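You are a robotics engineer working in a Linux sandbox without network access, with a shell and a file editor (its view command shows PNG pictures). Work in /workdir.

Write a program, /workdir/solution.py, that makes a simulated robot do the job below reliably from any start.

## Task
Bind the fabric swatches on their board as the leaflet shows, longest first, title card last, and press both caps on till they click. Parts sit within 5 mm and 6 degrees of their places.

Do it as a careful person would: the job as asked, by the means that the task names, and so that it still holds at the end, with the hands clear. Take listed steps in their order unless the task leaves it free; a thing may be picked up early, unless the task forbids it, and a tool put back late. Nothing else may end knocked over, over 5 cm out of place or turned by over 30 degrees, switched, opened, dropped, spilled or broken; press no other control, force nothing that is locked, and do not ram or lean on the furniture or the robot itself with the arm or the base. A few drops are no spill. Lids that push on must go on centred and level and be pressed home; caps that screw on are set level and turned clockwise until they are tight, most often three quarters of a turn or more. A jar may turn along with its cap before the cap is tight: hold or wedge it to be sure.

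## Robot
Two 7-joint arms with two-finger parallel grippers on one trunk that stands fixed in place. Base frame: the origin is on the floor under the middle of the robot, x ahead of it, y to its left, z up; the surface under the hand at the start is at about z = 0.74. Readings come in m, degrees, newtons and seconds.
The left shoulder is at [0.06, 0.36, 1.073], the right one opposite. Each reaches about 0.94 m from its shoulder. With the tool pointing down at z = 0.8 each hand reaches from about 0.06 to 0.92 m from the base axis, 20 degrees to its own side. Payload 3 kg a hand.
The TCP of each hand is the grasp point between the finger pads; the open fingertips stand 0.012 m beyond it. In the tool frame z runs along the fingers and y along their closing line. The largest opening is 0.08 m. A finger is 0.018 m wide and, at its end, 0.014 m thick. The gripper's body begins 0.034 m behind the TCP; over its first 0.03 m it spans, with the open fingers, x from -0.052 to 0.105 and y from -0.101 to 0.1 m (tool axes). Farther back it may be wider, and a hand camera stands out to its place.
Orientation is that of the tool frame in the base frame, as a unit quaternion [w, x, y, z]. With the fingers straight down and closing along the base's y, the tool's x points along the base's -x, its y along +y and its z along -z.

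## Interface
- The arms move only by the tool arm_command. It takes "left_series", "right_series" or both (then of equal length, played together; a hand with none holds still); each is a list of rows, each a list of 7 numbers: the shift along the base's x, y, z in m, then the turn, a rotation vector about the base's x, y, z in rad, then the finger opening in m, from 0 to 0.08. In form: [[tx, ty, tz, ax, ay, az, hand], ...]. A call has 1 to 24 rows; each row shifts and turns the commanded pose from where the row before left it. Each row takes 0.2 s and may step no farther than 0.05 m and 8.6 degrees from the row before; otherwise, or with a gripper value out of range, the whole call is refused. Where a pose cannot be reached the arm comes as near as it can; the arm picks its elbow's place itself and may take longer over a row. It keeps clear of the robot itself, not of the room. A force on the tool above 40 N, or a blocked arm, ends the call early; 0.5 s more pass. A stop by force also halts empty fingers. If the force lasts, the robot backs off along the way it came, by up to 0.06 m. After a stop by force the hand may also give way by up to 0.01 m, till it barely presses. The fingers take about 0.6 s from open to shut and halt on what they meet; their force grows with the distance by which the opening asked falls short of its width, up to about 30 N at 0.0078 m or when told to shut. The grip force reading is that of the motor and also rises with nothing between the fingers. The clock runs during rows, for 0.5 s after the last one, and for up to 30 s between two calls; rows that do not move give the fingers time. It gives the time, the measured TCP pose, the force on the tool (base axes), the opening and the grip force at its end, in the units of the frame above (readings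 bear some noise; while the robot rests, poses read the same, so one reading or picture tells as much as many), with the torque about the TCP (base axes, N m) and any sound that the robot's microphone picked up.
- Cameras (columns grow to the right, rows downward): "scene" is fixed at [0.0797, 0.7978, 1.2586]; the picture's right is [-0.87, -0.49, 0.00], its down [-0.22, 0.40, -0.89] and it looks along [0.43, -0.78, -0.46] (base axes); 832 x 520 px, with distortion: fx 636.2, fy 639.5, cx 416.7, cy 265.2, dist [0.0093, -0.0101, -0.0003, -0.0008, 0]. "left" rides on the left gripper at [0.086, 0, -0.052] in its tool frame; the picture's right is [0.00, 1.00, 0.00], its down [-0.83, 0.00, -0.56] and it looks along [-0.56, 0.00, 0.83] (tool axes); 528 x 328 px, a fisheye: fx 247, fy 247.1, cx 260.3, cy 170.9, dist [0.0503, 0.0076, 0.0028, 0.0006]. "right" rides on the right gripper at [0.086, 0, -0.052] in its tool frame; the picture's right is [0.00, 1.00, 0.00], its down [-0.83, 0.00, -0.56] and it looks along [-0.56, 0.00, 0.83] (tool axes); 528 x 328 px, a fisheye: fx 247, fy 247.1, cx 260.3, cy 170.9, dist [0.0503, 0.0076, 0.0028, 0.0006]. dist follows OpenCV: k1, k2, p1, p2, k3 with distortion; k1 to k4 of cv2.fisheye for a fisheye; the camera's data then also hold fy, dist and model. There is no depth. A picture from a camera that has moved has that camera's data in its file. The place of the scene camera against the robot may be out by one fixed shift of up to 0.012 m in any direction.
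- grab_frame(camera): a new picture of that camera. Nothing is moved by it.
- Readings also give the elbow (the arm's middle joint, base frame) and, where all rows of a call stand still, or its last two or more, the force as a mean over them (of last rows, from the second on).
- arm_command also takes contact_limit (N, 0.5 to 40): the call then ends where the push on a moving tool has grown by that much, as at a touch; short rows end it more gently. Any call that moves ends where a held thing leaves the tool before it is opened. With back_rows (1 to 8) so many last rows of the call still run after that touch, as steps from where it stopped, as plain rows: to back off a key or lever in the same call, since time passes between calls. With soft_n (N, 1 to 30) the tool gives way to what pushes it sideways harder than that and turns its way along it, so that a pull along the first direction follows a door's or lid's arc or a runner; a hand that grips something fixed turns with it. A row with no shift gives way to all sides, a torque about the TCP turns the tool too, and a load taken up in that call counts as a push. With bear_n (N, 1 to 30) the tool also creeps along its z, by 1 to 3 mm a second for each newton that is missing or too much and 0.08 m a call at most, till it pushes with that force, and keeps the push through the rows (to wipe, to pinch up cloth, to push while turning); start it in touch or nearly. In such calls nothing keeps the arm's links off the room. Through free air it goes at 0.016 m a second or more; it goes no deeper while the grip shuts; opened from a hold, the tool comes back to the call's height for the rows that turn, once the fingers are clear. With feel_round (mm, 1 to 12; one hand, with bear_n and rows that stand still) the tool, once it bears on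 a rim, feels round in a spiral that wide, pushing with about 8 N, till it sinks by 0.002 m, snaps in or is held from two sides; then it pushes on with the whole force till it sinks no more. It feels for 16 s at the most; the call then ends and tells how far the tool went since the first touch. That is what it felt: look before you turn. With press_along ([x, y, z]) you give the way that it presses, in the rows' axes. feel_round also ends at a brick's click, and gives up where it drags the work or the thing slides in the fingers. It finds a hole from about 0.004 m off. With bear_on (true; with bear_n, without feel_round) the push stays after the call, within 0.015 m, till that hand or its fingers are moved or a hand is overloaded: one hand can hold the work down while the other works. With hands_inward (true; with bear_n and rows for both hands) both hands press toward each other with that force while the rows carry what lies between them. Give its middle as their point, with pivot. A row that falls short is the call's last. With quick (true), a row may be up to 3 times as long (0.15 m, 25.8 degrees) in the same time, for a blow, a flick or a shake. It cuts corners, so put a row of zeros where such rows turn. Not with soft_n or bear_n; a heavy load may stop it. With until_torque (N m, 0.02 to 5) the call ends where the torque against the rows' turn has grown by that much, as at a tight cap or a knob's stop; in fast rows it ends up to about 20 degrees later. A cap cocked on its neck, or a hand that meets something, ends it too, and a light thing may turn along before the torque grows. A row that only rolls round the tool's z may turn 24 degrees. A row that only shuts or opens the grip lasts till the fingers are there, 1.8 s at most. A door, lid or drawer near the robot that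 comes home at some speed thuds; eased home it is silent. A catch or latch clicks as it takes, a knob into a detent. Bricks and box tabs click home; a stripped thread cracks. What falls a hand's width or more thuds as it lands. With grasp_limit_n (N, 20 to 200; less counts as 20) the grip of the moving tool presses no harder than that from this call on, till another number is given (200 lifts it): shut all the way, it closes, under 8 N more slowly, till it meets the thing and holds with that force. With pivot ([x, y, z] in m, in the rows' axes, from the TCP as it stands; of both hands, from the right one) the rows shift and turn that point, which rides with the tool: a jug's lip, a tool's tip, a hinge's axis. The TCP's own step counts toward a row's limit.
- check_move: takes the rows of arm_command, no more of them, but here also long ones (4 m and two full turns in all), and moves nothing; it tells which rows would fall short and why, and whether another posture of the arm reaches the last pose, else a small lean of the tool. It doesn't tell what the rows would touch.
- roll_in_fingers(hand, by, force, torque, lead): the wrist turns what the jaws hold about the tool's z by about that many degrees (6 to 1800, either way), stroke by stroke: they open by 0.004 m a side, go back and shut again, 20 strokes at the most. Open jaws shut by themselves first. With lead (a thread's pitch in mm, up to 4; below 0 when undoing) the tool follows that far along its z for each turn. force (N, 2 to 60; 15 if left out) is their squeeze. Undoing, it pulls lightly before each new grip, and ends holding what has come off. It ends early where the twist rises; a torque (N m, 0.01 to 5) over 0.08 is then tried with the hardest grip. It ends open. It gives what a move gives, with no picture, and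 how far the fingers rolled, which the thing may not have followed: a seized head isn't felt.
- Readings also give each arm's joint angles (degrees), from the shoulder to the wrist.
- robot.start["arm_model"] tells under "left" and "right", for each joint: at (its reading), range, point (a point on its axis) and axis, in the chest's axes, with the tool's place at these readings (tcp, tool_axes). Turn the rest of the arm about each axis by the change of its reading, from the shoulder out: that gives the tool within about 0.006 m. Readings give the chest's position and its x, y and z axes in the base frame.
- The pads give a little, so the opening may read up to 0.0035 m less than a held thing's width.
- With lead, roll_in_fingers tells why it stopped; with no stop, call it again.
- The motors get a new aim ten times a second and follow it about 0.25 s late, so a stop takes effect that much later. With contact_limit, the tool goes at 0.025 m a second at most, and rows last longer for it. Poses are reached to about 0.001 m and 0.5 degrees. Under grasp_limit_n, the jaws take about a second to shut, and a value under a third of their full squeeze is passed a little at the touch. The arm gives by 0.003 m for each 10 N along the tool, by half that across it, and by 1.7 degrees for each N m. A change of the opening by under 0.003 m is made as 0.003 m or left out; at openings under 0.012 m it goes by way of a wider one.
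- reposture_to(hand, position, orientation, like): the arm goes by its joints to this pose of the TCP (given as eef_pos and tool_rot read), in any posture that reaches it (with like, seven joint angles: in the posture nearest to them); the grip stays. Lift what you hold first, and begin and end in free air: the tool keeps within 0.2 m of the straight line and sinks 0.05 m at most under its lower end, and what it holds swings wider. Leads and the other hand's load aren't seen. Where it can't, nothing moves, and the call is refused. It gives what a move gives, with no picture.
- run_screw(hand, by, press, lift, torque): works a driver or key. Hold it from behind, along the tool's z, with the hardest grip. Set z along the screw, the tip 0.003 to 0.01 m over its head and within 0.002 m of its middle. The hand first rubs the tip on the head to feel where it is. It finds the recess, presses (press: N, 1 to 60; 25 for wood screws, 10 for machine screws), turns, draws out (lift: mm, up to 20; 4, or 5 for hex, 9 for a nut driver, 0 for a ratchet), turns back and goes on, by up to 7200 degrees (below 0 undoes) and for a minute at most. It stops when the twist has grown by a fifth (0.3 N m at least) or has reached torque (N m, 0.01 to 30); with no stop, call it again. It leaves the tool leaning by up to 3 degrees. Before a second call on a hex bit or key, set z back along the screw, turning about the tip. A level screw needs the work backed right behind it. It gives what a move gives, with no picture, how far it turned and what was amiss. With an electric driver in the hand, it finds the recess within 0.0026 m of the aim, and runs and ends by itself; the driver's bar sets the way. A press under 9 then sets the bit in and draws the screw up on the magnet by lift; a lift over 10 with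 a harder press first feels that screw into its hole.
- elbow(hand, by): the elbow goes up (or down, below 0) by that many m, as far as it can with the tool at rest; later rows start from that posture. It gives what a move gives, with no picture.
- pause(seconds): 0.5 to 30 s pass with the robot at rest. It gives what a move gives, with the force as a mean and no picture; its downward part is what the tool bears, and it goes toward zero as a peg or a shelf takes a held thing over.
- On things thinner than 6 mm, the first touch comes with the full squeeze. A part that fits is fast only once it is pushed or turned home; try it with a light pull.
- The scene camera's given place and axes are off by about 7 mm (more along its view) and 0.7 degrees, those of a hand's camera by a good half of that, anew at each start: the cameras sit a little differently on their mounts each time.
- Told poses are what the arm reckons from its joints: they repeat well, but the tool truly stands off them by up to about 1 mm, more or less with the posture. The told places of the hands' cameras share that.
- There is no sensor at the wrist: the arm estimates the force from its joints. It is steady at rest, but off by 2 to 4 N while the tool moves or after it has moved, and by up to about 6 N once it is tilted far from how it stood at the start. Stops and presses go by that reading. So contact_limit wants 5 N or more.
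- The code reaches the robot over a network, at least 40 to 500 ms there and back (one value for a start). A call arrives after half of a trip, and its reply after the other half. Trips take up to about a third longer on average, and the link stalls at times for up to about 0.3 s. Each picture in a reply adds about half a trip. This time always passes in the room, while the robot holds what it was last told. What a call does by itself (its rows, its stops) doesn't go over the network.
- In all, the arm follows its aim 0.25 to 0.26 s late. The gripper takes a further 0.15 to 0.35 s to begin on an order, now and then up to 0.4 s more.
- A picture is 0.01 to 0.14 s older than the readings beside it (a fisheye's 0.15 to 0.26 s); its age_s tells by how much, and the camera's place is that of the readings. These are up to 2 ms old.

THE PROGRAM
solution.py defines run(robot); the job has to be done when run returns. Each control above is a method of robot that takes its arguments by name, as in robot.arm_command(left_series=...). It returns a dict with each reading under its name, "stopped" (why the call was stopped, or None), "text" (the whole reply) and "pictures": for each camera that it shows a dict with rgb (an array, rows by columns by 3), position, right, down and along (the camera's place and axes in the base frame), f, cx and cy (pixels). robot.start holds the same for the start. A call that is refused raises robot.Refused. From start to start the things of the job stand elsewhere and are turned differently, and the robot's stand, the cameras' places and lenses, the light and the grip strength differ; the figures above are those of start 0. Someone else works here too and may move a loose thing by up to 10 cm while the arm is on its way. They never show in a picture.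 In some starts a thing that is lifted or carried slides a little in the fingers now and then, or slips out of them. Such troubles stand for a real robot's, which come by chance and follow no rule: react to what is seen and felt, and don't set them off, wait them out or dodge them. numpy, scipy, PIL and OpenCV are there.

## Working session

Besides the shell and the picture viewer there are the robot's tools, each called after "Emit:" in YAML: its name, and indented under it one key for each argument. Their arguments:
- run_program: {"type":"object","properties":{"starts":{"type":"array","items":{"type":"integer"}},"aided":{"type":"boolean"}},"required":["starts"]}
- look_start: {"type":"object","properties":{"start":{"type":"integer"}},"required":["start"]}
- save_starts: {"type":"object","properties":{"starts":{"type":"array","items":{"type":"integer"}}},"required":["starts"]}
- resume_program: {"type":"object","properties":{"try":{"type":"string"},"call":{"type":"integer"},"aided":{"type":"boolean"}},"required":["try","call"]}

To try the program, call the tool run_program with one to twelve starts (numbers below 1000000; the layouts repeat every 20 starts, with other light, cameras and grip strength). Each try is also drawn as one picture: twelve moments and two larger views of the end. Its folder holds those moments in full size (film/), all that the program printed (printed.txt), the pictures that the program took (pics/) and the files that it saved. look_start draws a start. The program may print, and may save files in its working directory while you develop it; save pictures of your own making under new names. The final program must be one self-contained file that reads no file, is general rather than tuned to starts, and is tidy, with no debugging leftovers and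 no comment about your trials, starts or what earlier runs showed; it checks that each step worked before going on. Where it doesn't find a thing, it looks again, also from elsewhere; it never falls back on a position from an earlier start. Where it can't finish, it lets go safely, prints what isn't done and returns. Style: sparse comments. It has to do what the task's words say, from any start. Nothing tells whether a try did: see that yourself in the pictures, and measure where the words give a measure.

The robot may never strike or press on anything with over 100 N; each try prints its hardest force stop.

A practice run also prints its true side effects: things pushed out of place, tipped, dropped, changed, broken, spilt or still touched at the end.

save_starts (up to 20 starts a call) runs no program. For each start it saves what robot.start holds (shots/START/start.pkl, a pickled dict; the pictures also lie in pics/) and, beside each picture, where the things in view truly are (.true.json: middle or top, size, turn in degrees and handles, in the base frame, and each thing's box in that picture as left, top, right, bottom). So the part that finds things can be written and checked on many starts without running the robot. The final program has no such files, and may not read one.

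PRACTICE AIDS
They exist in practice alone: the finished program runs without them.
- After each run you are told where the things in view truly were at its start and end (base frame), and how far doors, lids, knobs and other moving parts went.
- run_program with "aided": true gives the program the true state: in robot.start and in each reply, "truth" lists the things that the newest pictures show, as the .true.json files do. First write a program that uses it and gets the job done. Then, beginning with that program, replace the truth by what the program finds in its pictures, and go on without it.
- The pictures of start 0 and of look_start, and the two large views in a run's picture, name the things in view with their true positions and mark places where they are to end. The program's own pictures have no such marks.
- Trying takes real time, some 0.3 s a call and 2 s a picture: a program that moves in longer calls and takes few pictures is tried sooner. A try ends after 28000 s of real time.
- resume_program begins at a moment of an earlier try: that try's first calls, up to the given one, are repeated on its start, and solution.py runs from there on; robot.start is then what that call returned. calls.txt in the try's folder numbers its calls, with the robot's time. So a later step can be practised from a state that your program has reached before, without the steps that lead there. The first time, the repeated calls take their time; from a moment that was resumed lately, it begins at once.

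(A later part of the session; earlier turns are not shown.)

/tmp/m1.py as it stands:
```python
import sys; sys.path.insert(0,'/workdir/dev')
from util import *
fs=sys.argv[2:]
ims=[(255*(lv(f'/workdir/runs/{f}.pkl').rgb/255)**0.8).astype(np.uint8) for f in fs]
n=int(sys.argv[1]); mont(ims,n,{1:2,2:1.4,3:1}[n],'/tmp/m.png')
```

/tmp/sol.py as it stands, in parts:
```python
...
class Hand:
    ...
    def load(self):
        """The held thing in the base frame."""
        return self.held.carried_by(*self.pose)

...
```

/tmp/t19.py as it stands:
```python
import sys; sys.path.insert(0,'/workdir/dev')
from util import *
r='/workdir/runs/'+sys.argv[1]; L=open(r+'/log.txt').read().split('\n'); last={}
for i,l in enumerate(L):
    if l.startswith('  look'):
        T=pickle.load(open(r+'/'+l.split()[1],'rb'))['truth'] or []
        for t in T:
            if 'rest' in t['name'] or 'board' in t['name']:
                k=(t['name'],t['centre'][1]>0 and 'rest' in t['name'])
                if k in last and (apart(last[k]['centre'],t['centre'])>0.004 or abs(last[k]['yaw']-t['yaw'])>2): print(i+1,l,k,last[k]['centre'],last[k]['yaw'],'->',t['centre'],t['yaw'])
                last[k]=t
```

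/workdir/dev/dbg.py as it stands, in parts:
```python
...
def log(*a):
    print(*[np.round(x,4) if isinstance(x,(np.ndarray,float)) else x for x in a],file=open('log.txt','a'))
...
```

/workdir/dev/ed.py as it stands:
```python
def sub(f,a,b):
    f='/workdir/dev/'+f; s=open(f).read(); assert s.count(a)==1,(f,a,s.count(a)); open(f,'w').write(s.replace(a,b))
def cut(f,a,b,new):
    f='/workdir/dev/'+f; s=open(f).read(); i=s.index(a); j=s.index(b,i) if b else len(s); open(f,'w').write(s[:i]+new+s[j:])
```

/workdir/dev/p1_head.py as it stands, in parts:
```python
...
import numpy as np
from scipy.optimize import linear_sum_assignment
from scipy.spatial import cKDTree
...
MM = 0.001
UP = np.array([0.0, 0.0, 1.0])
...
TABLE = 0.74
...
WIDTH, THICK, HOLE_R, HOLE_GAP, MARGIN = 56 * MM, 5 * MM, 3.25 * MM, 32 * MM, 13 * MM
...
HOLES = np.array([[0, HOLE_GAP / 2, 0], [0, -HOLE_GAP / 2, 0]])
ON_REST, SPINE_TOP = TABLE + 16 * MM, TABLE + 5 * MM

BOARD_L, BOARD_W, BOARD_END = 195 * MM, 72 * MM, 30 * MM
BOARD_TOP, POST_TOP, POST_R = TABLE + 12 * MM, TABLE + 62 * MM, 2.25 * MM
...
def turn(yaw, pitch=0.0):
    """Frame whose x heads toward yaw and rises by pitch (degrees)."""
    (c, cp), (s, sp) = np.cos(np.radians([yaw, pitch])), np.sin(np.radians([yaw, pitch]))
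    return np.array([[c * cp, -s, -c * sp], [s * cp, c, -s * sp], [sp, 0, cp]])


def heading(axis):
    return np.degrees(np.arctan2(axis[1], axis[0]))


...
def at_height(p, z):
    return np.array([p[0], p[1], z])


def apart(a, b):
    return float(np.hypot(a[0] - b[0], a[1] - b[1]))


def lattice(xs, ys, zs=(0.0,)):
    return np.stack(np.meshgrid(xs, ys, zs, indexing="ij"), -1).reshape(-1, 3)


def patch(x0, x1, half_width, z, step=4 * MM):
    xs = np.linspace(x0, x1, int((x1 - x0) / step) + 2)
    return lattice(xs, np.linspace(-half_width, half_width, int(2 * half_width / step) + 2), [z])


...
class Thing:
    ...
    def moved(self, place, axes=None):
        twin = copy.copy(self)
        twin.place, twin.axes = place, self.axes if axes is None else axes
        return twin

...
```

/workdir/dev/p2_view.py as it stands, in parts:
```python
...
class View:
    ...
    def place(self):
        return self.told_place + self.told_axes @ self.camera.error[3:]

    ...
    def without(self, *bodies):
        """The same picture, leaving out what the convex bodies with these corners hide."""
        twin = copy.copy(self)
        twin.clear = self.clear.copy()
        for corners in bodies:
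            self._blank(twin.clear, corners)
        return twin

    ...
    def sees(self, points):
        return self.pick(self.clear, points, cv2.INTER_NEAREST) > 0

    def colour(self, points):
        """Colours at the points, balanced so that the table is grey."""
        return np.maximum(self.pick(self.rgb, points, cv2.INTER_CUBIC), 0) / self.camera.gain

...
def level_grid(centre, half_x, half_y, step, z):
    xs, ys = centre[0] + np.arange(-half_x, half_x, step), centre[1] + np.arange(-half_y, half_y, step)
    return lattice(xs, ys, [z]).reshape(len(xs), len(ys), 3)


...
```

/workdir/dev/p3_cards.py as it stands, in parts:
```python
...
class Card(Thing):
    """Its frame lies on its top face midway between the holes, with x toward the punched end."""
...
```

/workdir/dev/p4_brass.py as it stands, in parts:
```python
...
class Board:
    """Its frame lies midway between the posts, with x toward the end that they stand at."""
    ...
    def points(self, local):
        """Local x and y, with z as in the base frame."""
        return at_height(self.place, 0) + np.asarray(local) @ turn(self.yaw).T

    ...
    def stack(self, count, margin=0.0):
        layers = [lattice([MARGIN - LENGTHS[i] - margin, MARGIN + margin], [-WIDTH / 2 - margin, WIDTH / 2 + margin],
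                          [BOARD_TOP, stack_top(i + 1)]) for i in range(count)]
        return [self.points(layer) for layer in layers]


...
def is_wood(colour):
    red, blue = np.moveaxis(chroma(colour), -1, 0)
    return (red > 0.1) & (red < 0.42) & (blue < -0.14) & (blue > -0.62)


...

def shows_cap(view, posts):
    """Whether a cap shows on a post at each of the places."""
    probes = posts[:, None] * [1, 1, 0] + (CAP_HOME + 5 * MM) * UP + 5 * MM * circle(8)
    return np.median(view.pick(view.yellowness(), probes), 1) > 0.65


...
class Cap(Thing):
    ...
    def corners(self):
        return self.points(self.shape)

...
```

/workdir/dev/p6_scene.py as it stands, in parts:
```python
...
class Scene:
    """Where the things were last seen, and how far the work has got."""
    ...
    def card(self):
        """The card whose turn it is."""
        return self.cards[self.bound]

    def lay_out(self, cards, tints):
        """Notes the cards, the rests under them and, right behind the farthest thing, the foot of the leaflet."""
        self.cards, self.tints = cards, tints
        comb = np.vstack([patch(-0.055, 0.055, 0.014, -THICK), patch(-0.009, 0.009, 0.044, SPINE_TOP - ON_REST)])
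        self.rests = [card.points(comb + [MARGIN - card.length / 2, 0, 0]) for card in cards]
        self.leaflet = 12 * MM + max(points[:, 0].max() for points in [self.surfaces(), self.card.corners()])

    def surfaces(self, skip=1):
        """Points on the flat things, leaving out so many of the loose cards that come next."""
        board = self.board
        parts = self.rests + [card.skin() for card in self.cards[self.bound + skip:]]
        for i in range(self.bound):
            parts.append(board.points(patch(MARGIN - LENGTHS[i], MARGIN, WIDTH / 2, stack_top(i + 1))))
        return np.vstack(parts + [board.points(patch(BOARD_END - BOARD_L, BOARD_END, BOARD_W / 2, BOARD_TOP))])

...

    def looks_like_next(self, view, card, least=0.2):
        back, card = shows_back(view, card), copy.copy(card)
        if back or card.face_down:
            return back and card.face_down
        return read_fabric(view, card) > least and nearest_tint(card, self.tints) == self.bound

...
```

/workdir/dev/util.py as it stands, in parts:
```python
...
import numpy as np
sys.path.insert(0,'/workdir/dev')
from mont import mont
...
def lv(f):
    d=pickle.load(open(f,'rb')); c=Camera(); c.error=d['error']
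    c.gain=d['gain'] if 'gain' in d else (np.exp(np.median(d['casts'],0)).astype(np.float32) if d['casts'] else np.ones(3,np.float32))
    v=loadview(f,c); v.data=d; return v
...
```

Emit:
run_program:
  starts: [12,7,15,18,9,2]
  aided: true

```text
start 12: the program ran to its end; ended at 1227 s after 616 calls; force stops 0; side effects: none; picture: runs/037_start12/film.png
truly, at the start (base frame, m): swatch board middle [0.737, 0.052, 0.771], turned 85.0 degrees; fabric swatch middle [0.724, -0.131, 0.753], turned -90.0 degrees; fabric swatch middle [0.703, 0.33, 0.753], turned -101.0 degrees; fabric swatch middle [0.669, 0.159, 0.753], turned -101.0 degrees; fabric swatch middle [0.724, -0.305, 0.753], turned -90.0 degrees; fabric swatch middle [0.72, 0.415, 0.753], turned -101.0 degrees; fabric swatch middle [0.724, -0.044, 0.753], turned -90.0 degrees; fabric swatch middle [0.686, 0.245, 0.753], turned -101.0 degrees; title card middle [0.724, -0.218, 0.753], turned -90.0 degrees; brass cap middle [0.52, 0.287, 0.748], turned 109.0 degrees; brass cap middle [0.606, -0.048, 0.748], turned -140.0 degrees; card rest middle [0.724, -0.174, 0.745], turned -90.0 degrees; card rest middle [0.695, 0.287, 0.745], turned -101.0 degrees; swatch leaflet middle [0.959, 0.053, 0.873], turned -92.0 degrees
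truly, at the end (base frame, m): swatch board middle [0.737, 0.052, 0.771], turned 85.0 degrees; fabric swatch middle [0.741, 0.051, 0.754], turned 85.0 degrees; fabric swatch middle [0.733, 0.052, 0.759], turned 85.0 degrees; fabric swatch middle [0.726, 0.053, 0.764], turned 85.0 degrees; fabric swatch middle [0.718, 0.053, 0.769], turned 85.0 degrees; fabric swatch middle [0.711, 0.054, 0.774], turned 85.0 degrees; fabric swatch middle [0.704, 0.055, 0.779], turned 85.0 degrees; fabric swatch middle [0.696, 0.056, 0.784], turned 85.0 degrees; title card middle [0.688, 0.056, 0.789], turned 85.0 degrees; brass cap middle [0.52, 0.287, 0.748], turned 109.0 degrees; brass cap middle [0.408, -0.107, 0.748], turned -119.0 degrees; card rest middle [0.693, 0.289, 0.745], turned -101.0 degrees; mitten pack middle [0.64, -0.73, 0.748], turned -4.0 degrees; card rest middle [0.54, -0.148, 0.745], turned -44.0 degrees; folded bib middle [0.5, -0.73, 0.748], turned 3.0 degrees; teal mailer left inner wall middle [0.538, -0.836, 0.741], turned to 0.0 degrees (shut 90.0, open 0.0)
truly, parts that move: teal mailer left inner wall turns from 90 (shut) to 0 (open) degrees: 0 at the start, 0 to 0 on the way, 0 at the end
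Not done: scenario over; 8 of 8 cards and 0 of 2 caps are on.

start 7: the program ran to its end; ended at 895 s after 503 calls; force stops 0; side effects: none; picture: runs/037_start7/film.png
truly, at the start (base frame, m): swatch board middle [0.625, 0.07, 0.771], turned -93.0 degrees; fabric swatch middle [0.656, -0.175, 0.753], turned -80.0 degrees; fabric swatch middle [0.644, 0.35, 0.753], turned -103.0 degrees; fabric swatch middle [0.603, 0.181, 0.753], turned -103.0 degrees; fabric swatch middle [0.686, -0.346, 0.753], turned -80.0 degrees; fabric swatch middle [0.664, 0.435, 0.753], turned -103.0 degrees; fabric swatch middle [0.641, -0.089, 0.753], turned -80.0 degrees; fabric swatch middle [0.624, 0.265, 0.753], turned -103.0 degrees; title card middle [0.671, -0.261, 0.753], turned -80.0 degrees; brass cap middle [0.42, -0.003, 0.748], turned -173.0 degrees; brass cap middle [0.611, 0.001, 0.748], turned 154.0 degrees; card rest middle [0.663, -0.218, 0.745], turned -80.0 degrees; card rest middle [0.634, 0.308, 0.745], turned -103.0 degrees; swatch leaflet middle [0.88, 0.083, 0.873], turned -96.0 degrees
truly, at the end (base frame, m): swatch board middle [0.624, 0.07, 0.771], turned -93.0 degrees; fabric swatch middle [0.621, 0.07, 0.754], turned -93.0 degrees; fabric swatch middle [0.628, 0.07, 0.759], turned -94.0 degrees; fabric swatch middle [0.636, 0.069, 0.764], turned -94.0 degrees; fabric swatch middle [0.643, 0.069, 0.769], turned -94.0 degrees; fabric swatch middle [0.651, 0.069, 0.774], turned -93.0 degrees; fabric swatch middle [0.658, 0.068, 0.779], turned -93.0 degrees; fabric swatch middle [0.666, 0.067, 0.784], turned -93.0 degrees; title card middle [0.674, 0.067, 0.789], turned -94.0 degrees; brass cap middle [0.42, -0.003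, 0.748], turned -173.0 degrees; brass cap middle [0.611, 0.001, 0.748], turned 154.0 degrees; card rest middle [0.633, 0.307, 0.745], turned -104.0 degrees; card rest middle [0.637, -0.223, 0.745], turned -79.0 degrees; mitten pack middle [0.59, -0.73, 0.748], turned -4.0 degrees; folded bib middle [0.45, -0.73, 0.748], turned 3.0 degrees; teal mailer left inner wall middle [0.488, -0.836, 0.741], turned to 0.0 degrees (shut 90.0, open 0.0)
truly, parts that move: teal mailer left inner wall turns from 90 (shut) to 0 (open) degrees: 0 at the start, 0 to 0 on the way, 0 at the end
Not done: scenario over; 8 of 8 cards and 0 of 2 caps are on.

start 15: the program ran to its end; ended at 723 s after 403 calls; force stops 0; side effects: none; picture: runs/037_start15/film.png
truly, at the start (base frame, m): swatch board middle [0.694, 0.103, 0.771], turned 95.0 degrees; fabric swatch middle [0.611, -0.097, 0.753], turned -77.0 degrees; fabric swatch middle [0.802, 0.391, 0.753], turned -87.0 degrees; fabric swatch middle [0.81, 0.217, 0.753], turned -87.0 degrees; fabric swatch middle [0.65, -0.267, 0.753], turned -77.0 degrees; fabric swatch middle [0.799, 0.478, 0.753], turned -87.0 degrees; fabric swatch middle [0.592, -0.012, 0.753], turned -77.0 degrees; fabric swatch middle [0.806, 0.304, 0.753], turned -87.0 degrees; title card middle [0.631, -0.182, 0.753], turned -77.0 degrees; brass cap middle [0.536, 0.116, 0.748], turned 67.0 degrees; brass cap middle [0.554, 0.161, 0.748], turned 65.0 degrees; card rest middle [0.621, -0.139, 0.745], turned -77.0 degrees; card rest middle [0.804, 0.348, 0.745], turned -87.0 degrees
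truly, at the end (base frame, m): swatch board middle [0.694, 0.103, 0.771], turned 95.0 degrees; fabric swatch middle [0.698, 0.103, 0.754], turned 95.0 degrees; fabric swatch middle [0.691, 0.103, 0.759], turned 96.0 degrees; fabric swatch middle [0.683, 0.102, 0.764], turned 96.0 degrees; fabric swatch middle [0.676, 0.101, 0.769], turned 96.0 degrees; fabric swatch middle [0.668, 0.101, 0.774], turned 96.0 degrees; fabric swatch middle [0.661, 0.1, 0.779], turned 96.0 degrees; fabric swatch middle [0.653, 0.099, 0.784], turned 95.0 degrees; title card middle [0.645, 0.098, 0.789], turned 96.0 degrees; brass cap middle [0.536, 0.116, 0.748], turned 67.0 degrees; brass cap middle [0.554, 0.161, 0.748], turned 65.0 degrees; folded bib middle [0.55, -0.68, 0.748], turned 3.0 degrees; card rest middle [0.803, 0.349, 0.745], turned -88.0 degrees; mitten pack middle [0.69, -0.68, 0.748], turned -4.0 degrees; card rest middle [0.62, -0.138, 0.745], turned -77.0 degrees; teal mailer left inner wall middle [0.588, -0.786, 0.741], turned to 0.0 degrees (shut 90.0, open 0.0)
truly, parts that move: teal mailer left inner wall turns from 90 (shut) to 0 (open) degrees: 0 at the start, 0 to 0 on the way, 0 at the end
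Not done: scenario over; 8 of 8 cards and 0 of 2 caps are on.

start 18: the program ran to its end; ended at 644 s after 395 calls; force stops 0; side effects: none; picture: runs/037_start18/film.png
truly, at the start (base frame, m): swatch board middle [0.693, -0.036, 0.771], turned -69.0 degrees; fabric swatch middle [0.72, -0.241, 0.753], turned -101.0 degrees; fabric swatch middle [0.664, 0.276, 0.753], turned -87.0 degrees; fabric swatch middle [0.673, 0.102, 0.753], turned -87.0 degrees; fabric swatch middle [0.687, -0.412, 0.753], turned -101.0 degrees; fabric swatch middle [0.659, 0.363, 0.753], turned -87.0 degrees; fabric swatch middle [0.737, -0.156, 0.753], turned -101.0 degrees; fabric swatch middle [0.668, 0.189, 0.753], turned -87.0 degrees; title card middle [0.704, -0.327, 0.753], turned -101.0 degrees; brass cap middle [0.52, -0.151, 0.748], turned -152.0 degrees; brass cap middle [0.514, -0.075, 0.748], turned 16.0 degrees; card rest middle [0.666, 0.232, 0.745], turned -87.0 degrees; card rest middle [0.712, -0.284, 0.745], turned -101.0 degrees
truly, at the end (base frame, m): swatch board middle [0.692, -0.036, 0.771], turned -69.0 degrees; fabric swatch middle [0.689, -0.038, 0.754], turned -69.0 degrees; fabric swatch middle [0.696, -0.035, 0.759], turned -69.0 degrees; fabric swatch middle [0.702, -0.033, 0.764], turned -69.0 degrees; fabric swatch middle [0.709, -0.03, 0.769], turned -69.0 degrees; fabric swatch middle [0.717, -0.028, 0.774], turned -68.0 degrees; fabric swatch middle [0.724, -0.025, 0.779], turned -68.0 degrees; fabric swatch middle [0.731, -0.022, 0.784], turned -69.0 degrees; title card middle [0.737, -0.019, 0.789], turned -69.0 degrees; brass cap middle [0.52, -0.151, 0.748], turned -152.0 degrees; brass cap middle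 [0.514, -0.075, 0.748], turned 16.0 degrees; card rest middle [0.704, -0.282, 0.745], turned -98.0 degrees; card rest middle [0.666, 0.233, 0.745], turned -87.0 degrees; mitten pack middle [0.64, -0.78, 0.748], turned -4.0 degrees; folded bib middle [0.5, -0.78, 0.748], turned 3.0 degrees
Not done: scenario over; 8 of 8 cards and 0 of 2 caps are on.

start 9: the program ran to its end; ended at 748 s after 409 calls; force stops 0; side effects: none; picture: runs/037_start9/film.png
truly, at the start (base frame, m): swatch board middle [0.718, 0.018, 0.771], turned -91.0 degrees; fabric swatch middle [0.671, -0.168, 0.753], turned -89.0 degrees; fabric swatch middle [0.673, 0.326, 0.753], turned -74.0 degrees; fabric swatch middle [0.722, 0.159, 0.753], turned -74.0 degrees; fabric swatch middle [0.672, -0.342, 0.753], turned -89.0 degrees; fabric swatch middle [0.648, 0.41, 0.753], turned -74.0 degrees; fabric swatch middle [0.67, -0.081, 0.753], turned -89.0 degrees; fabric swatch middle [0.697, 0.243, 0.753], turned -74.0 degrees; title card middle [0.672, -0.255, 0.753], turned -89.0 degrees; brass cap middle [0.812, -0.086, 0.748], turned 92.0 degrees; brass cap middle [0.542, -0.152, 0.748], turned 167.0 degrees; card rest middle [0.671, -0.211, 0.745], turned -89.0 degrees; card rest middle [0.685, 0.285, 0.745], turned -74.0 degrees
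truly, at the end (base frame, m): swatch board middle [0.718, 0.018, 0.771], turned -91.0 degrees; fabric swatch middle [0.715, 0.018, 0.754], turned -91.0 degrees; fabric swatch middle [0.722, 0.018, 0.759], turned -91.0 degrees; fabric swatch middle [0.73, 0.018, 0.764], turned -91.0 degrees; fabric swatch middle [0.737, 0.017, 0.769], turned -91.0 degrees; fabric swatch middle [0.744, 0.017, 0.774], turned -91.0 degrees; fabric swatch middle [0.753, 0.018, 0.779], turned -91.0 degrees; fabric swatch middle [0.759, 0.017, 0.784], turned -91.0 degrees; title card middle [0.767, 0.017, 0.789], turned -91.0 degrees; brass cap middle [0.812, -0.086, 0.748], turned 92.0 degrees; brass cap middle [0.542, -0.152, 0.748], turned 167.0 degrees; card rest middle [0.685, 0.285, 0.745], turned -74.0 degrees; card rest middle [0.67, -0.213, 0.745], turned -89.0 degrees; folded bib middle [0.55, -0.78, 0.748], turned 3.0 degrees; mitten pack middle [0.69, -0.78, 0.748], turned -4.0 degrees
Not done: scenario over; 8 of 8 cards and 0 of 2 caps are on.

start 2: the program ran to its end; ended at 716 s after 372 calls; force stops 0; side effects: none; picture: runs/037_start2/film.png
truly, at the start (base frame, m): swatch board middle [0.631, 0.067, 0.771], turned -88.0 degrees; fabric swatch middle [0.658, -0.126, 0.753], turned -90.0 degrees; fabric swatch middle [0.535, 0.415, 0.753], turned -101.0 degrees; fabric swatch middle [0.502, 0.245, 0.753], turned -101.0 degrees; fabric swatch middle [0.657, -0.3, 0.753], turned -90.0 degrees; fabric swatch middle [0.552, 0.501, 0.753], turned -101.0 degrees; fabric swatch middle [0.659, -0.039, 0.753], turned -90.0 degrees; fabric swatch middle [0.519, 0.33, 0.753], turned -101.0 degrees; title card middle [0.658, -0.213, 0.753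], turned -90.0 degrees; brass cap middle [0.502, 0.096, 0.748], turned -57.0 degrees; brass cap middle [0.471, -0.175, 0.748], turned -2.0 degrees; card rest middle [0.527, 0.373, 0.745], turned -101.0 degrees; swatch leaflet middle [0.905, 0.212, 0.873], turned -87.0 degrees; card rest middle [0.658, -0.17, 0.745], turned -90.0 degrees
truly, at the end (base frame, m): swatch board middle [0.631, 0.066, 0.771], turned -88.0 degrees; fabric swatch middle [0.628, 0.066, 0.754], turned -88.0 degrees; fabric swatch middle [0.636, 0.066, 0.759], turned -88.0 degrees; fabric swatch middle [0.643, 0.066, 0.764], turned -88.0 degrees; fabric swatch middle [0.65, 0.067, 0.769], turned -88.0 degrees; fabric swatch middle [0.657, 0.068, 0.774], turned -88.0 degrees; fabric swatch middle [0.665, 0.067, 0.779], turned -88.0 degrees; fabric swatch middle [0.673, 0.068, 0.784], turned -87.0 degrees; title card middle [0.681, 0.067, 0.789], turned -87.0 degrees; brass cap middle [0.502, 0.096, 0.748], turned -57.0 degrees; brass cap middle [0.471, -0.175, 0.748], turned -2.0 degrees; card rest middle [0.527, 0.373, 0.745], turned -101.0 degrees; mitten pack middle [0.59, -0.68, 0.748], turned -4.0 degrees; folded bib middle [0.45, -0.68, 0.748], turned 3.0 degrees; card rest middle [0.657, -0.167, 0.745], turned -91.0 degrees; teal mailer left inner wall middle [0.488, -0.786, 0.741], turned to 0.0 degrees (shut 90.0, open 0.0)
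truly, parts that move: teal mailer left inner wall turns from 90 (shut) to 0 (open) degrees: 0 at the start, 0 to 0 on the way, 0 at the end
Not done: scenario over; 8 of 8 cards and 0 of 2 caps are on.
```

```bash
cd /workdir; python dev/rep.py 037; python /tmp/t19.py 037_start12; python /tmp/t19.py 037_start7;  grep -n -E "PLAN_SHOVE|INJECTED|PLAN_CARD|HOME True|STOP|PUT_DOWN" runs/037_start12/log.txt | sed -n '/GAP 7/,$p' | cut -c1-180
```

```text
037_start2 Not done: scenario over; 8 of 8 cards and 0 of 2 caps are on. inj=4 homeF=8 seekC=8 shove=8
     END cards ok caps [(0.748, 0), (0.748, 0)] board moved 1
037_start7 Not done: scenario over; 8 of 8 cards and 0 of 2 caps are on. inj=4 homeF=18 seekC=17 str=3 shove=18 touch9=6 pickF=4
     END [('card rest', np.float64(0.026), 1.0)] caps [(0.748, 0), (0.748, 0)] board moved 1
037_start9 Not done: scenario over; 8 of 8 cards and 0 of 2 caps are on. inj=4 homeF=13 seekC=10 shove=12
     END cards ok caps [(0.748, 0), (0.748, 0)] board moved 0
037_start12 Not done: scenario over; 8 of 8 cards and 0 of 2 caps are on. held=2 put=2 homeF=26 seekC=23 inj=4 shove=14 slip=1 touch9=10 pickF=9
     END [('card rest', np.float64(0.186), 46.0)] caps [(0.748, 0), (0.748, 0)] board moved 0
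037_start15 Not done: scenario over; 8 of 8 cards and 0 of 2 caps are on. inj=4 homeF=11 seekC=10 shove=12
     END cards ok caps [(0.748, 0), (0.748, 0)] board moved 0
037_start18 Not done: scenario over; 8 of 8 cards and 0 of 2 caps are on. inj=4 homeF=11 seekC=10 shove=10 touch9=1 pickF=1
     END [('card rest', np.float64(0.008), 3.0)] caps [(0.748, 0), (0.748, 0)] board moved 1
344   look v077.pkl ('card rest', False) [0.724, -0.174, 0.745] -90.0 -> [0.723, -0.151, 0.745] -90.0
443   look v099.pkl ('card rest', False) [0.724, -0.151, 0.745] -91.0 -> [0.635, -0.133, 0.745] -75.0
544   look v121.pkl ('card rest', False) [0.636, -0.133, 0.745] -75.0 -> [0.593, -0.148, 0.745] -56.0
836   look v180.pkl ('card rest', False) [0.593, -0.146, 0.745] -56.0 -> [0.589, -0.147, 0.745] -55.0
885   look v190.pkl ('card rest', False) [0.589, -0.147, 0.745] -55.0 -> [0.54, -0.148, 0.745] -44.0
289   look v065.pkl ('card rest', False) [0.663, -0.218, 0.745] -80.0 -> [0.64, -0.222, 0.745] -78.0
548   look v115.pkl ('card rest', False) [0.639, -0.222, 0.745] -78.0 -> [0.635, -0.223, 0.745] -79.0
805:INJECTED GAP 7 0
824:PLAN_CARD 7 None at [742.7, -87.3, 745.0] yaw 1 pitch 0 roll 0 sup 1.00 | err [0.2, -0.7, 0.5] true tilt 0
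825:PLAN_SHOVE left DRAW at [-18.5, -0.0, 14.8] hd 0 lean 36 step [-90.0, 0.0, 0.0] z 0.7598
829:  play l 13 {'contact_limit': 6} -> [0.725, -0.0885, 0.7601] hd 1 ln 36 F [-1.2, 1.5, 5.1] op 0.0 t 1097.9 STOP the force on the tool changed by as much as w  
851:PLAN_CARD 7 right pos [-29.0, -0.0, 8.7] lean -4.0 roll 0.0 yaw 0.0 op 0.072 at [668.4, -91.5, 745.0] yaw 0 pitch 0 roll 0 sup 1.00 | err [0.9, -0.6, 0.5] true tilt 0
856:  play r 7 {'contact_limit': 9} -> [0.6392, -0.0919, 0.7633] hd -0 ln -4 F [1.3, 1.3, 0.8] op 0.0724 t 1132.0 STOP the force on the tool changed by as much as w  
875:PLAN_CARD 7 None at [668.7, -91.4, 745.0] yaw 0 pitch 0 roll 0 sup 0.96 | err [0.2, -0.5, 0.5] true tilt 0
876:PLAN_SHOVE right PUSH at [30.0, 0.0, 8.1] hd 0 lean 0 step [-68.0, 0.0, 0.0] z 0.7531
900:PLAN_CARD 7 left pos [-35.0, 0.0, 8.7] lean 4.0 roll 0.0 yaw 0.0 op 0.072 at [609.1, -90.0, 745.0] yaw -0 pitch 0 roll 0 sup 1.00 | err [0.6, -0.9, 0.5] true tilt 0
940:NOTE_CARD_HOME True
```

```bash
cd /workdir; grep -n -E "PLAN_SHOVE|INJECTED|PLAN_CARD|HOME True|STOP|PUT_DOWN|bear_n" runs/037_start12/log.txt | sed -n '/GAP 5/,/GAP 6/p' | cut -c1-170; python /tmp/m1.py 3 037_start12/v074 037_start12/v078 037_start12/v096 037_start12/v100 037_start12/v118 037_start12/v122
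```

```text
339:INJECTED GAP 5 -16
359:PLAN_CARD 5 left pos [-35.0, 0.3, 3.6] lean 4.0 roll 5.0 yaw -0.0 op 0.072 at [739.1, -51.3, 753.7] yaw -1 pitch -0 roll 9 sup 1.00 | err [0.6, -0.2, 0.5] true tilt 9
365:  play l 7 {'contact_limit': 9} -> [0.7051, -0.0508, 0.7673] hd -1 ln 3 F [0.1, 0.9, 2.6] op 0.0724 t 486.8 STOP the force on the tool changed by as much as w  
385:PLAN_CARD 5 right pos [-0.0, 1.0, 7.6] lean -12.0 roll 5.0 yaw 0.0 op 0.072 at [739.5, -51.6, 754.1] yaw -1 pitch -0 roll 10 sup 1.00 | err [0.0, -0.5, 0.8] true tilt
390:  play r 7 {'contact_limit': 9} -> [0.741, -0.0521, 0.7684] hd -2 ln -12 F [1.4, 1.0, 2.4] op 0.0724 t 525.8 STOP the force on the tool changed by as much as w  
409:PLAN_CARD 5 right pos [-68.1, 0.9, 7.6] lean 4.0 roll -0.0 yaw 0.0 op 0.072 at [740.3, -51.5, 753.9] yaw -1 pitch -1 roll 9 sup 0.99 | err [0.8, -0.3, 0.7] true tilt 
414:  play r 7 {'contact_limit': 9} -> [0.6726, -0.0502, 0.7707] hd -1 ln 4 F [0.1, 0.2, 0.9] op 0.0724 t 558.3 STOP the force on the tool changed by as much as w  
433:PLAN_CARD 5 None at [740.3, -52.1, 753.7] yaw -1 pitch -1 roll 9 sup 0.99 | err [0.8, -0.8, 0.5] true tilt 9
434:PLAN_SHOVE right DRAW at [-31.0, -14.2, 12.0] hd -180 lean 0 step [-130.0, 0.0, 0.0] z 0.7657
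437:  play r 13 {'contact_limit': 6} -> [0.7094, -0.0648, 0.7654] hd -181 ln 0 F [1.0, 1.1, 1.1] op 0.0 t 596.2 STOP the force on the tool changed by as much as w  
438:  play r 28 {'bear_n': 6} -> [0.5788, -0.062, 0.7651] hd -181 ln 0 F [2.5, -1.7, 2.5] op 0.0 t 603.3   
458:PLAN_CARD 5 right pos [-35.0, 0.2, 3.4] lean -4.0 roll 5.0 yaw -0.0 op 0.072 at [621.8, -34.1, 754.5] yaw 14 pitch -0 roll 9 sup 0.96 | err [0.2, -0.0, 1.0] true tilt
463:  play r 7 {'contact_limit': 9} -> [0.5878, -0.0437, 0.7671] hd 14 ln -4 F [1.8, 1.7, 1.4] op 0.0706 t 634.1 STOP the force on the tool changed by as much as w  
482:PLAN_CARD 5 left pos [-0.1, 1.0, 8.2] lean 4.0 roll -0.0 yaw 0.0 op 0.072 at [622.2, -34.0, 754.1] yaw 14 pitch -1 roll 9 sup 0.99 | err [0.6, -0.9, 0.9] true tilt 9
488:  play l 7 {'contact_limit': 9} -> [0.623, -0.0345, 0.7714] hd 14 ln 4 F [-0.7, 0.4, 2.5] op 0.0724 t 665.8 STOP the force on the tool changed by as much as w  
508:PLAN_CARD 5 left pos [-68.0, -0.0, 2.0] lean 26.6 roll 9.9 yaw -0.0 op 0.072 at [622.9, -34.4, 753.9] yaw 14 pitch -0 roll 10 sup 0.99 | err [0.4, -0.4, 0.7] true til
514:  play l 7 {'contact_limit': 9} -> [0.5567, -0.0508, 0.7657] hd 15 ln 27 F [-0.5, 0.4, 3.1] op 0.0724 t 704.3 STOP the force on the tool changed by as much as w  
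534:PLAN_CARD 5 None at [623.0, -34.5, 754.1] yaw 14 pitch -1 roll 9 sup 0.99 | err [0.5, -0.4, 0.9] true tilt 9
535:PLAN_SHOVE right PUSH at [30.0, 0.0, -1.0] hd 0 lean 0 step [-98.0, 0.0, 0.0] z 0.7531
559:PLAN_CARD 5 right pos [-35.0, -0.0, 2.0] lean -4.0 roll 5.0 yaw 0.0 op 0.072 at [539.0, -67.6, 754.0] yaw 16 pitch -3 roll 8 sup 1.00 | err [0.5, -0.3, 1.1] true tilt
564:  play r 7 {'contact_limit': 9} -> [0.5051, -0.0771, 0.7665] hd 15 ln -7 F [1.1, 0.7, 1.2] op 0.0731 t 765.1 STOP the force on the tool changed by as much as w  
583:PLAN_CARD 5 right pos [-0.2, 0.6, 6.3] lean 4.0 roll -0.0 yaw -0.0 op 0.072 at [539.3, -67.5, 754.3] yaw 16 pitch -3 roll 8 sup 0.94 | err [0.9, -0.1, 1.3] true tilt 
588:  play r 7 {'contact_limit': 9} -> [0.5405, -0.0683, 0.7702] hd 16 ln 1 F [0.9, 0.3, 1.4] op 0.0731 t 787.3 STOP the force on the tool changed by as much as w  
607:PLAN_CARD 5 right pos [-68.1, 0.2, 3.2] lean 4.0 roll 0.0 yaw 0.0 op 0.067 at [539.5, -67.2, 753.7] yaw 16 pitch -3 roll 8 sup 0.96 | err [0.0, 0.1, 0.8] true tilt 8
619:PUT_DOWN
621:  play r 9 {'contact_limit': 9} -> [0.5413, -0.0196, 0.7628] hd -190 ln 4 F [0.0, 0.0, 1.1] op 0.0554 t 826.4 STOP the force on the tool changed by as much as w  
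640:PLAN_CARD 5 left pos [-35.4, 0.4, 5.0] lean 4.0 roll 0.0 yaw 0.0 op 0.072 at [474.2, -7.8, 750.5] yaw 170 pitch -7 roll 7 sup 1.00 | err [1.2, -0.8, 1.3] true tilt 10
673:NOTE_CARD_HOME True
674:PLAN_CARD 6 left pos [-35.0, -0.0, 2.1] lean 4.0 roll 0.0 yaw -0.0 op 0.072 at [712.4, 239.6, 756.0] yaw -11 pitch 0 roll 0 sup 0.00 | err [0.9, -0.4, 0.5] true tilt 
687:INJECTED GAP 6 14
```

View /tmp/m.png

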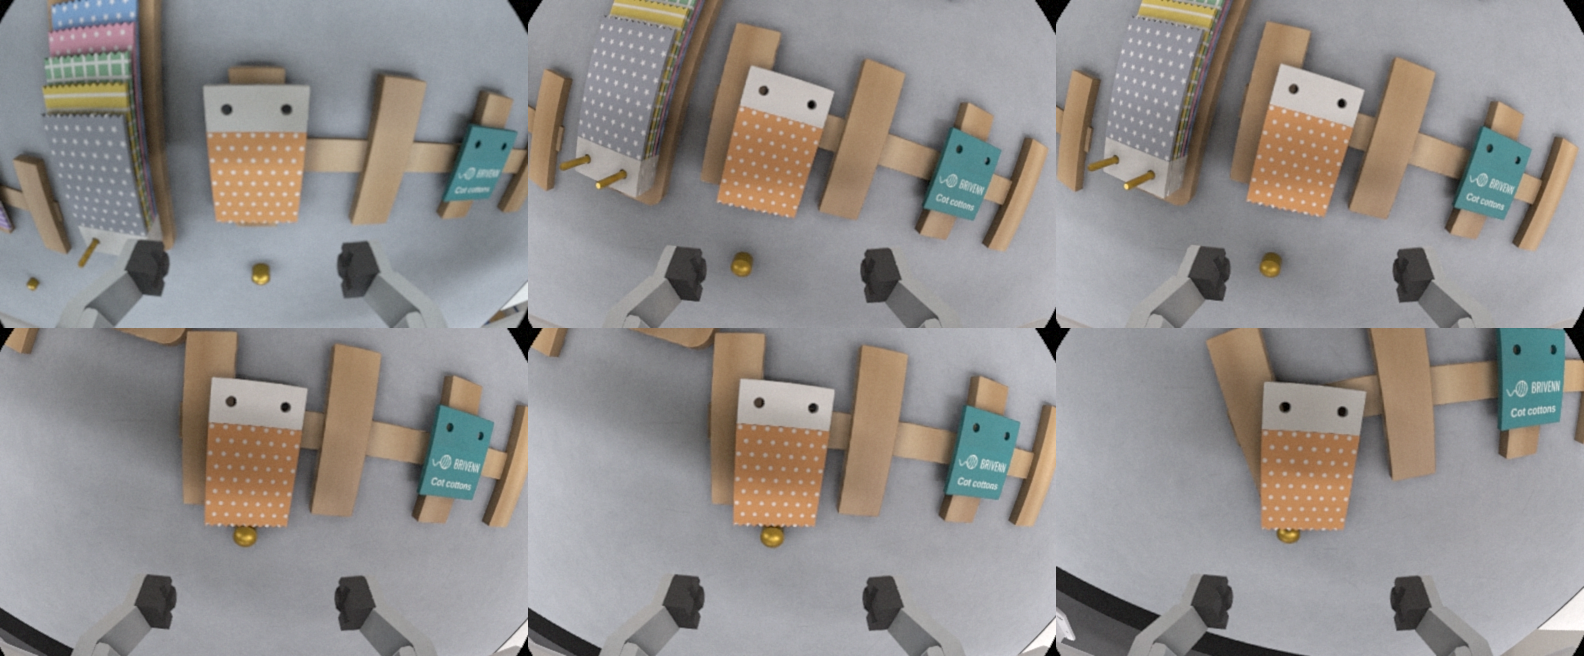

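```bash
cd /workdir; sed -n 318,344p runs/037_start12/log.txt | cut -c1-170; echo; sed -n 268,290p runs/037_start7/log.txt | cut -c1-170
```

```text
REGARD_CARD pos [-41.3, 1.0, 7.4] lean 4.3 roll 0.0 yaw -0.1
  play l 4  -> [0.7115, 0.0534, 0.7856] hd 175 ln 4 F [-0.8, 1.4, 1.0] op 0.068 t 416.9   
  play l 3  -> [0.7117, 0.0537, 0.8282] hd 175 ln 4 F [-0.1, 0.7, 1.7] op 0.068 t 418.2   
THREAD_CARD 
  play l 7  -> [0.7294, 0.0528, 0.8301] hd 175 ln 4 F [0.9, -0.9, 0.5] op 0.068 t 420.3   
  look v073.pkl
  board ([670.4, 57.8, 802.0], 175.5, 32.4, 0.8)
NOTE_CARD_HOME True
PLAN_CARD 5 left pos [-42.0, -0.0, 2.2] lean 4.0 roll 0.0 yaw -0.0 op 0.072 at [757.5, -43.4, 756.0] yaw 0 pitch 0 roll 0 sup 0.00 | err [-0.0, 0.5, 0.5] true tilt 0
  play l 31  -> [0.7159, -0.0433, 0.83] hd 0 ln 4 F [0.8, 0.7, 2.8] op 0.072 t 428.8   
  look v074.pkl
  play l 3 {'contact_limit': 9} -> [0.7151, -0.0439, 0.7861] hd -0 ln 4 F [-2.3, 1.4, 3.0] op 0.072 t 432.9   
  look v075.pkl
  play l 7 {'contact_limit': 9} -> [0.7155, -0.0434, 0.7586] hd 0 ln 4 F [-0.8, 0.3, 2.5] op 0.072 t 437.0   
  play l 4 {'grasp_limit_n': 20} -> [0.7157, -0.0435, 0.7578] hd 0 ln 4 F [-0.8, -0.1, 2.5] op 0.0551 t 439.8   
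  play l 4  -> [0.7156, -0.0434, 0.8398] hd 0 ln 4 F [-1.2, -0.2, 1.0] op 0.0551 t 441.3   
PICK_CARD True
  look v076.pkl
REGARD_CARD pos [-41.8, -0.5, 0.8] lean 4.1 roll 0.9 yaw 0.2
  play l 3  -> [0.6996, -0.0883, 0.8415] hd 0 ln 4 F [-0.1, -0.1, 1.9] op 0.0284 t 443.6 STOP the held thing left the tool; the commanded p  
  play l 4 {'contact_limit': 9} -> [0.6991, -0.0873, 0.7669] hd 0 ln 4 F [-0.6, -0.5, 1.9] op 0.0 t 447.6   
INJECTED GAP 5 -16
  play l 4  -> [0.6995, -0.088, 0.7688] hd 0 ln 4 F [-0.5, -1.9, 4.3] op 0.0684 t 449.7   
  play l 4  -> [0.6989, -0.0881, 0.8378] hd 0 ln 4 F [-0.4, 0.7, 0.1] op 0.0684 t 451.2   
  play l 21  -> [0.5805, 0.4404, 0.9196] hd 35 ln 5 F [-0.1, -1.7, 1.9] op 0.0684 t 456.2   
  play r 13  -> [0.6796, -0.1006, 0.8888] hd 12 ln 20 F [-0.5, -1.7, 3.0] op 0.0684 t 459.5   
  look v077.pkl

  play r 5  -> [0.6353, -0.1341, 0.8357] hd 10 ln 12 F [-1.4, -0.4, -0.8] op 0.0684 t 307.1   
  look v062.pkl
  play r 7  -> [0.6646, -0.185, 0.8351] hd 10 ln 12 F [-1.4, -0.6, -0.8] op 0.0684 t 309.4   
  look v063.pkl
  play r 9  -> [0.6441, -0.0762, 0.8352] hd 10 ln 12 F [-1.6, -1.3, -0.7] op 0.0684 t 312.1   
  look v064.pkl
   single at [706.6, -121.4, 750.7] yaw 10 pitch 0 roll 0 sup 0.99 | err [-0.4, 0.0, -1.8] true tilt 7
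   single at [706.4, -121.4, 752.1] yaw 9 pitch 0 roll 7 sup 1.00 | err [-0.6, 0.5, -0.7] true tilt 7
   single at [706.5, -121.9, 752.1] yaw 10 pitch -0 roll 7 sup 1.00 | err [-0.5, -0.2, -0.3] true tilt 7
   STEREO at [706.6, -121.7, 752.7] yaw 10 pitch -0 roll 7 sup 0.98 | err [-0.5, 0.1, 0.4] true tilt 7
SEEK_CARD at [706.6, -121.7, 752.7] yaw 10 pitch -0 roll 7 sup 0.98 | err [-0.5, 0.1, 0.4] true tilt 7
PLAN_CARD 5 None at [706.6, -121.7, 752.7] yaw 10 pitch -0 roll 7 sup 0.98 | err [-0.5, 0.1, 0.4] true tilt 7
PLAN_SHOVE right PUSH at [30.0, 0.0, 5.4] hd -180 lean 0 step [-138.0, 0.0, 0.0] z 0.7581
  play r 29  -> [0.7359, -0.1181, 0.8388] hd -170 ln -0 F [-1.0, 0.1, 0.5] op 0.0 t 323.6   
  play r 3 {'contact_limit': 9} -> [0.7357, -0.1171, 0.7737] hd -170 ln -0 F [-2.1, -0.6, -0.5] op 0.0 t 327.1   
  play r 7 {'contact_limit': 9} -> [0.7362, -0.1162, 0.7584] hd -170 ln -0 F [0.1, 0.0, 1.8] op 0.0 t 329.4   
  play r 21 {'contact_limit': 9} -> [0.6516, -0.13, 0.7606] hd -170 ln -0 F [-3.0, -1.0, 5.6] op 0.0 t 334.0 STOP the force on the tool changed by as much as w  
  play r 4  -> [0.6519, -0.1297, 0.8375] hd -170 ln -0 F [-1.8, -0.1, -0.2] op 0.0 t 335.5   
  play r 4  -> [0.652, -0.1297, 0.8376] hd -170 ln -0 F [-1.8, -0.2, -0.2] op 0.0699 t 337.5   
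SHOVE [ 0.622  -0.135   0.7527]
  play r 32  -> [0.5657, -0.1472, 0.8899] hd 12 ln 13 F [-1.4, -0.3, -1.4] op 0.0699 t 345.3   
  look v065.pkl
  board None
```

```bash
cd /workdir/dev; cat > /tmp/e2.py <<'EOF'
import sys; sys.path.insert(0,'/workdir/dev')
from ed import *
sub('p1_head.py','from scipy.optimize','from scipy.cluster.hierarchy import fclusterdata\nfrom scipy.optimize')
sub('p1_head.py','ON_REST, SPINE_TOP = TABLE + 16 * MM, TABLE + 5 * MM','ON_REST, TOOTH_TOP, SPINE_TOP = TABLE + 16 * MM, TABLE + 11 * MM, TABLE + 5 * MM')
sub('p4_brass.py','''def shows_cap(view, posts):''','''class Rest(Thing):
    """A wooden comb with a tooth under each of the cards; its frame lies at its middle, with y along its spine."""

    def __init__(self, cards):
        middles = np.array([card.skin().mean(0) for card in cards])
        super().__init__(at_height(middles.mean(0), 0), turn(heading(sum(card.axes[:, 0] for card in cards))))
        self.home, ys = self.place, (middles - self.place) @ self.axes[:, 1]
        teeth = [patch(-0.055, 0.055, 0.014, TOOTH_TOP) + [0, y, 0] for y in ys]
        self.shape = np.vstack(teeth + [patch(-0.009, 0.009, abs(ys).max(), SPINE_TOP)])

    def skin(self):
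        return self.points(self.shape)


def fit_rest(views, rest):
    """The rest moved onto the wood that the pictures show, if it fits clearly better there."""
    step, half, reach = 1.5 * MM, 130, 40
    grid = level_grid(rest.place, (half + reach + 0.5) * step, (half + reach + 0.5) * step, step, TOOTH_TOP - 2 * MM)
    wood = np.mean([np.where(is_wood(view.colour(grid)), 1, -1) * view.sees(grid) for view in views], 0)
    shifts = grid[half:-half, half:-half] - grid[half + reach, half + reach]
    best, most = rest, -np.inf
    for yaw in sorted(range(-24, 25), key=abs):
        axes, outline = turn(yaw) @ rest.axes, np.zeros((2 * half + 1, 2 * half + 1), np.float32)
        outline[tuple(np.round(rest.shape @ axes.T / step).astype(int).T[:2] + half)] = 1
        outline = cv2.morphologyEx(outline, cv2.MORPH_CLOSE, np.ones((5, 5), np.uint8))
        score = cv2.matchTemplate(wood.astype(np.float32), outline / outline.sum(), cv2.TM_CCORR)
        score -= 0.002 * abs(yaw) + np.linalg.norm(shifts, axis=2)
        if yaw == 0:
            most = score[reach, reach] + 0.03
        if score.max() > most:
            best, most = rest.moved(rest.place + shifts.reshape(-1, 3)[score.argmax()], axes), score.max()
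    return best


def shows_cap(view, posts):''')
cut('p6_scene.py','        comb = np.vstack(','        self.leaflet = 12','''        groups = fclusterdata(np.array([card.skin().mean(0) for card in cards]), 0.1, "distance")
        self.rests = [Rest([cards[i] for i in np.flatnonzero(groups == group)]) for group in set(groups)]
''')
sub('p6_scene.py','parts = self.rests + [card.skin() for card in self.cards[self.bound + skip:]]','parts = [thing.skin() for thing in self.rests + self.cards[self.bound + skip:]]')
sub('p6_scene.py','''    def looks_like_next''','''    def note_rests(self, views):
        rim = lattice([BOARD_END - BOARD_L, BOARD_END], [-BOARD_W / 2, BOARD_W / 2], [TABLE, BOARD_TOP])
        others = [self.board.points(rim), *self.board.stack(self.bound), *(c.corners() for c in self.cards[self.bound:])]
        views = [view.without(*others) for view in views]
        self.rests = [fit_rest(views, rest) for rest in self.rests]

    def looks_like_next''')
EOF
python /tmp/e2.py; sed -n '/def _blank/,/def without/p' p2_view.py
cat > /tmp/t25.py <<'EOF'
import sys; sys.path.insert(0,'/workdir/dev')
from util import *
def mk(t):
    L=t['size'][1]; f=turn(t['yaw']+90)
    return Card(np.array(t['centre'])+f[:,0]*(L/2-MARGIN)+THICK/2*UP,f,L)
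def iscard(t): return t['name'] in('fabric swatch','title card')
E=[]; tt=0
for r in sorted(sum((glob.glob(f'/workdir/runs/{n}_start*') for n in sys.argv[1:]),[])):
    L=open(r+'/log.txt').read().split('\n'); looks=[]; bound=0; last={}; sc=None
    for l in L:
        if l.startswith('  look'):
            looks.append(r+'/'+l.split()[1])
            for t in pickle.load(open(looks[-1],'rb'))['truth'] or []:
                if iscard(t): last[round((0.168-t['size'][1])/0.015)]=t
                elif 'board' in t['name']: last['b']=t
                elif 'rest' in t['name']: last['r',t['centre'][1]>last.get('b',{'centre':[0,0]})['centre'][1]]=t
        if 'HOME True' in l: bound+=1
        if l.startswith('PLAN_CARD') or 'STEREO' in l:
            b=last['b']; f=turn(b['yaw']+90); p=np.array(b['centre'])+f[:,0]*0.0675
            board=Board(p+f[:,1]*0.016,p-f[:,1]*0.016,MM); cards=[mk(last[i]) for i in range(8)]
        if sc is None and l.startswith('PLAN_CARD'):
            sc=Scene(); sc.board=board; sc.lay_out(cards,[])
        if 'STEREO' in l:
            sc.board,sc.cards,sc.bound=board,cards,bound
            V=[lv(f) for f in looks[-3:]]; old=list(sc.rests); t0=time.time(); sc.note_rests(V); tt=max(tt,time.time()-t0)
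            for o,n in zip(old,sc.rests):
                t=last['r',bool(n.place[1]>board.place[1])]; e=(n.place-t['centre'])[:2]*1000; dy=(n.yaw-t['yaw'])%180-90
                if apart(t['centre'],V[0].place)<0.2: E.append([*e,dy])
                if n is not o or np.hypot(*e)>3: print(looks[-3][14:],'moved' if n is not o else 'kept',e.round(1),round(dy,1))
print(np.std(E,0),len(E),tt)
EOF
cd ..; python /tmp/t25.py 036 037
```

```text
    def _blank(self, clear, corners):
        cv2.fillConvexPoly(clear, cv2.convexHull(np.round(self.project(corners)).astype(np.int32)), 0)

    def without(self, *bodies):
036_start101/v062.pkl moved [5.5 2.8] 0.0
036_start101/v076.pkl moved [ 1.  -0.2] 0.0
036_start101/v090.pkl moved [2.5 1. ] 0.0
036_start12/v137.pkl moved [1. 1.] 0.0
036_start12/v174.pkl moved [2.  0.5] 0.0
036_start4/v048.pkl moved [1.2 2.8] 0.0
036_start4/v055.pkl kept [1.2 2.8] 0.0
036_start4/v062.pkl kept [1.2 2.8] 0.0
036_start4/v076.pkl moved [2.5 2. ] 0.0
036_start4/v076.pkl kept [1.2 2.8] 0.0
036_start4/v080.pkl kept [2.5 2. ] 0.0
036_start4/v080.pkl kept [1.2 2.8] 0.0
036_start4/v094.pkl kept [2.5 2. ] 0.0
036_start4/v094.pkl kept [1.2 2.8] 0.0
036_start4/v098.pkl kept [2.5 2. ] 0.0
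036_start4/v098.pkl kept [1.2 2.8] 0.0
036_start4/v112.pkl kept [2.5 2. ] 0.0
036_start4/v112.pkl kept [1.2 2.8] 1.0
036_start4/v116.pkl kept [2.5 2. ] 0.0
036_start4/v116.pkl kept [1.2 2.8] 1.0
036_start4/v120.pkl kept [2.5 2. ] 0.0
036_start4/v120.pkl kept [1.2 2.8] 1.0
036_start4/v124.pkl kept [3.5 3. ] 0.0
036_start4/v124.pkl kept [1.2 2.8] 1.0
036_start83/v048.pkl moved [1.5 1.5] 0.0
036_start83/v110.pkl moved [ 2.5 -0. ] 0.0
037_start12/v078.pkl moved [1. 2.] 0.0
037_start12/v100.pkl moved [ 29. -76.] 3.0
037_start12/v106.pkl moved [ 25. -82.] 1.0
037_start12/v112.pkl kept [ 25. -82.] 1.0
037_start12/v118.pkl kept [ 25. -82.] 1.0
037_start12/v122.pkl moved [ 50. -70.] 1.0
037_start12/v128.pkl kept [ 50. -71.] 1.0
037_start12/v134.pkl kept [ 50. -71.] 1.0
037_start12/v141.pkl kept [ 49. -71.] 1.0
037_start12/v155.pkl kept [ 50. -72.] 1.0
037_start12/v159.pkl kept [ 50. -72.] 1.0
037_start12/v163.pkl kept [ 50. -72.] 1.0
037_start12/v177.pkl moved [ -2.5 -10.5] 7.0
037_start12/v181.pkl moved [3. 1.] 0.0
037_start12/v187.pkl kept [3. 1.] 0.0
037_start12/v191.pkl moved [2.5 0.5] 0.0
037_start15/v048.pkl moved [1.7 2.5] 0.0
037_start15/v052.pkl kept [1.7 2.5] 0.0
037_start15/v066.pkl kept [1.7 2.5] 0.0
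037_start15/v070.pkl kept [1.7 2.5] 0.0
037_start15/v070.pkl moved [3. 1.] 0.0
037_start15/v084.pkl kept [1.7 2.5] 0.0
037_start15/v084.pkl kept [3. 1.] 0.0
037_start15/v088.pkl kept [1.7 2.5] 0.0
037_start15/v088.pkl kept [3. 1.] 0.0
037_start15/v092.pkl kept [2.7 2.5] 0.0
037_start15/v092.pkl kept [3. 1.] 0.0
037_start15/v106.pkl kept [2.7 1.5] 1.0
037_start15/v106.pkl kept [3. 1.] 0.0
037_start15/v110.pkl kept [2.7 1.5] 1.0
037_start15/v110.pkl kept [3. 1.] 0.0
037_start15/v114.pkl kept [2.7 1.5] 1.0
037_start15/v114.pkl kept [ 4. -0.] 0.0
037_start18/v107.pkl moved [0.5 0.5] 0.0
037_start2/v048.pkl moved [1.5 1.3] 0.0
037_start2/v098.pkl moved [ 1.5 -0. ] 0.0
037_start7/v066.pkl moved [-0.5  1.3] 0.0
037_start7/v116.pkl moved [1.5 0.8] 0.0
[ 9.64157087 18.8490174   0.72275344] 124 0.38991236686706543
```

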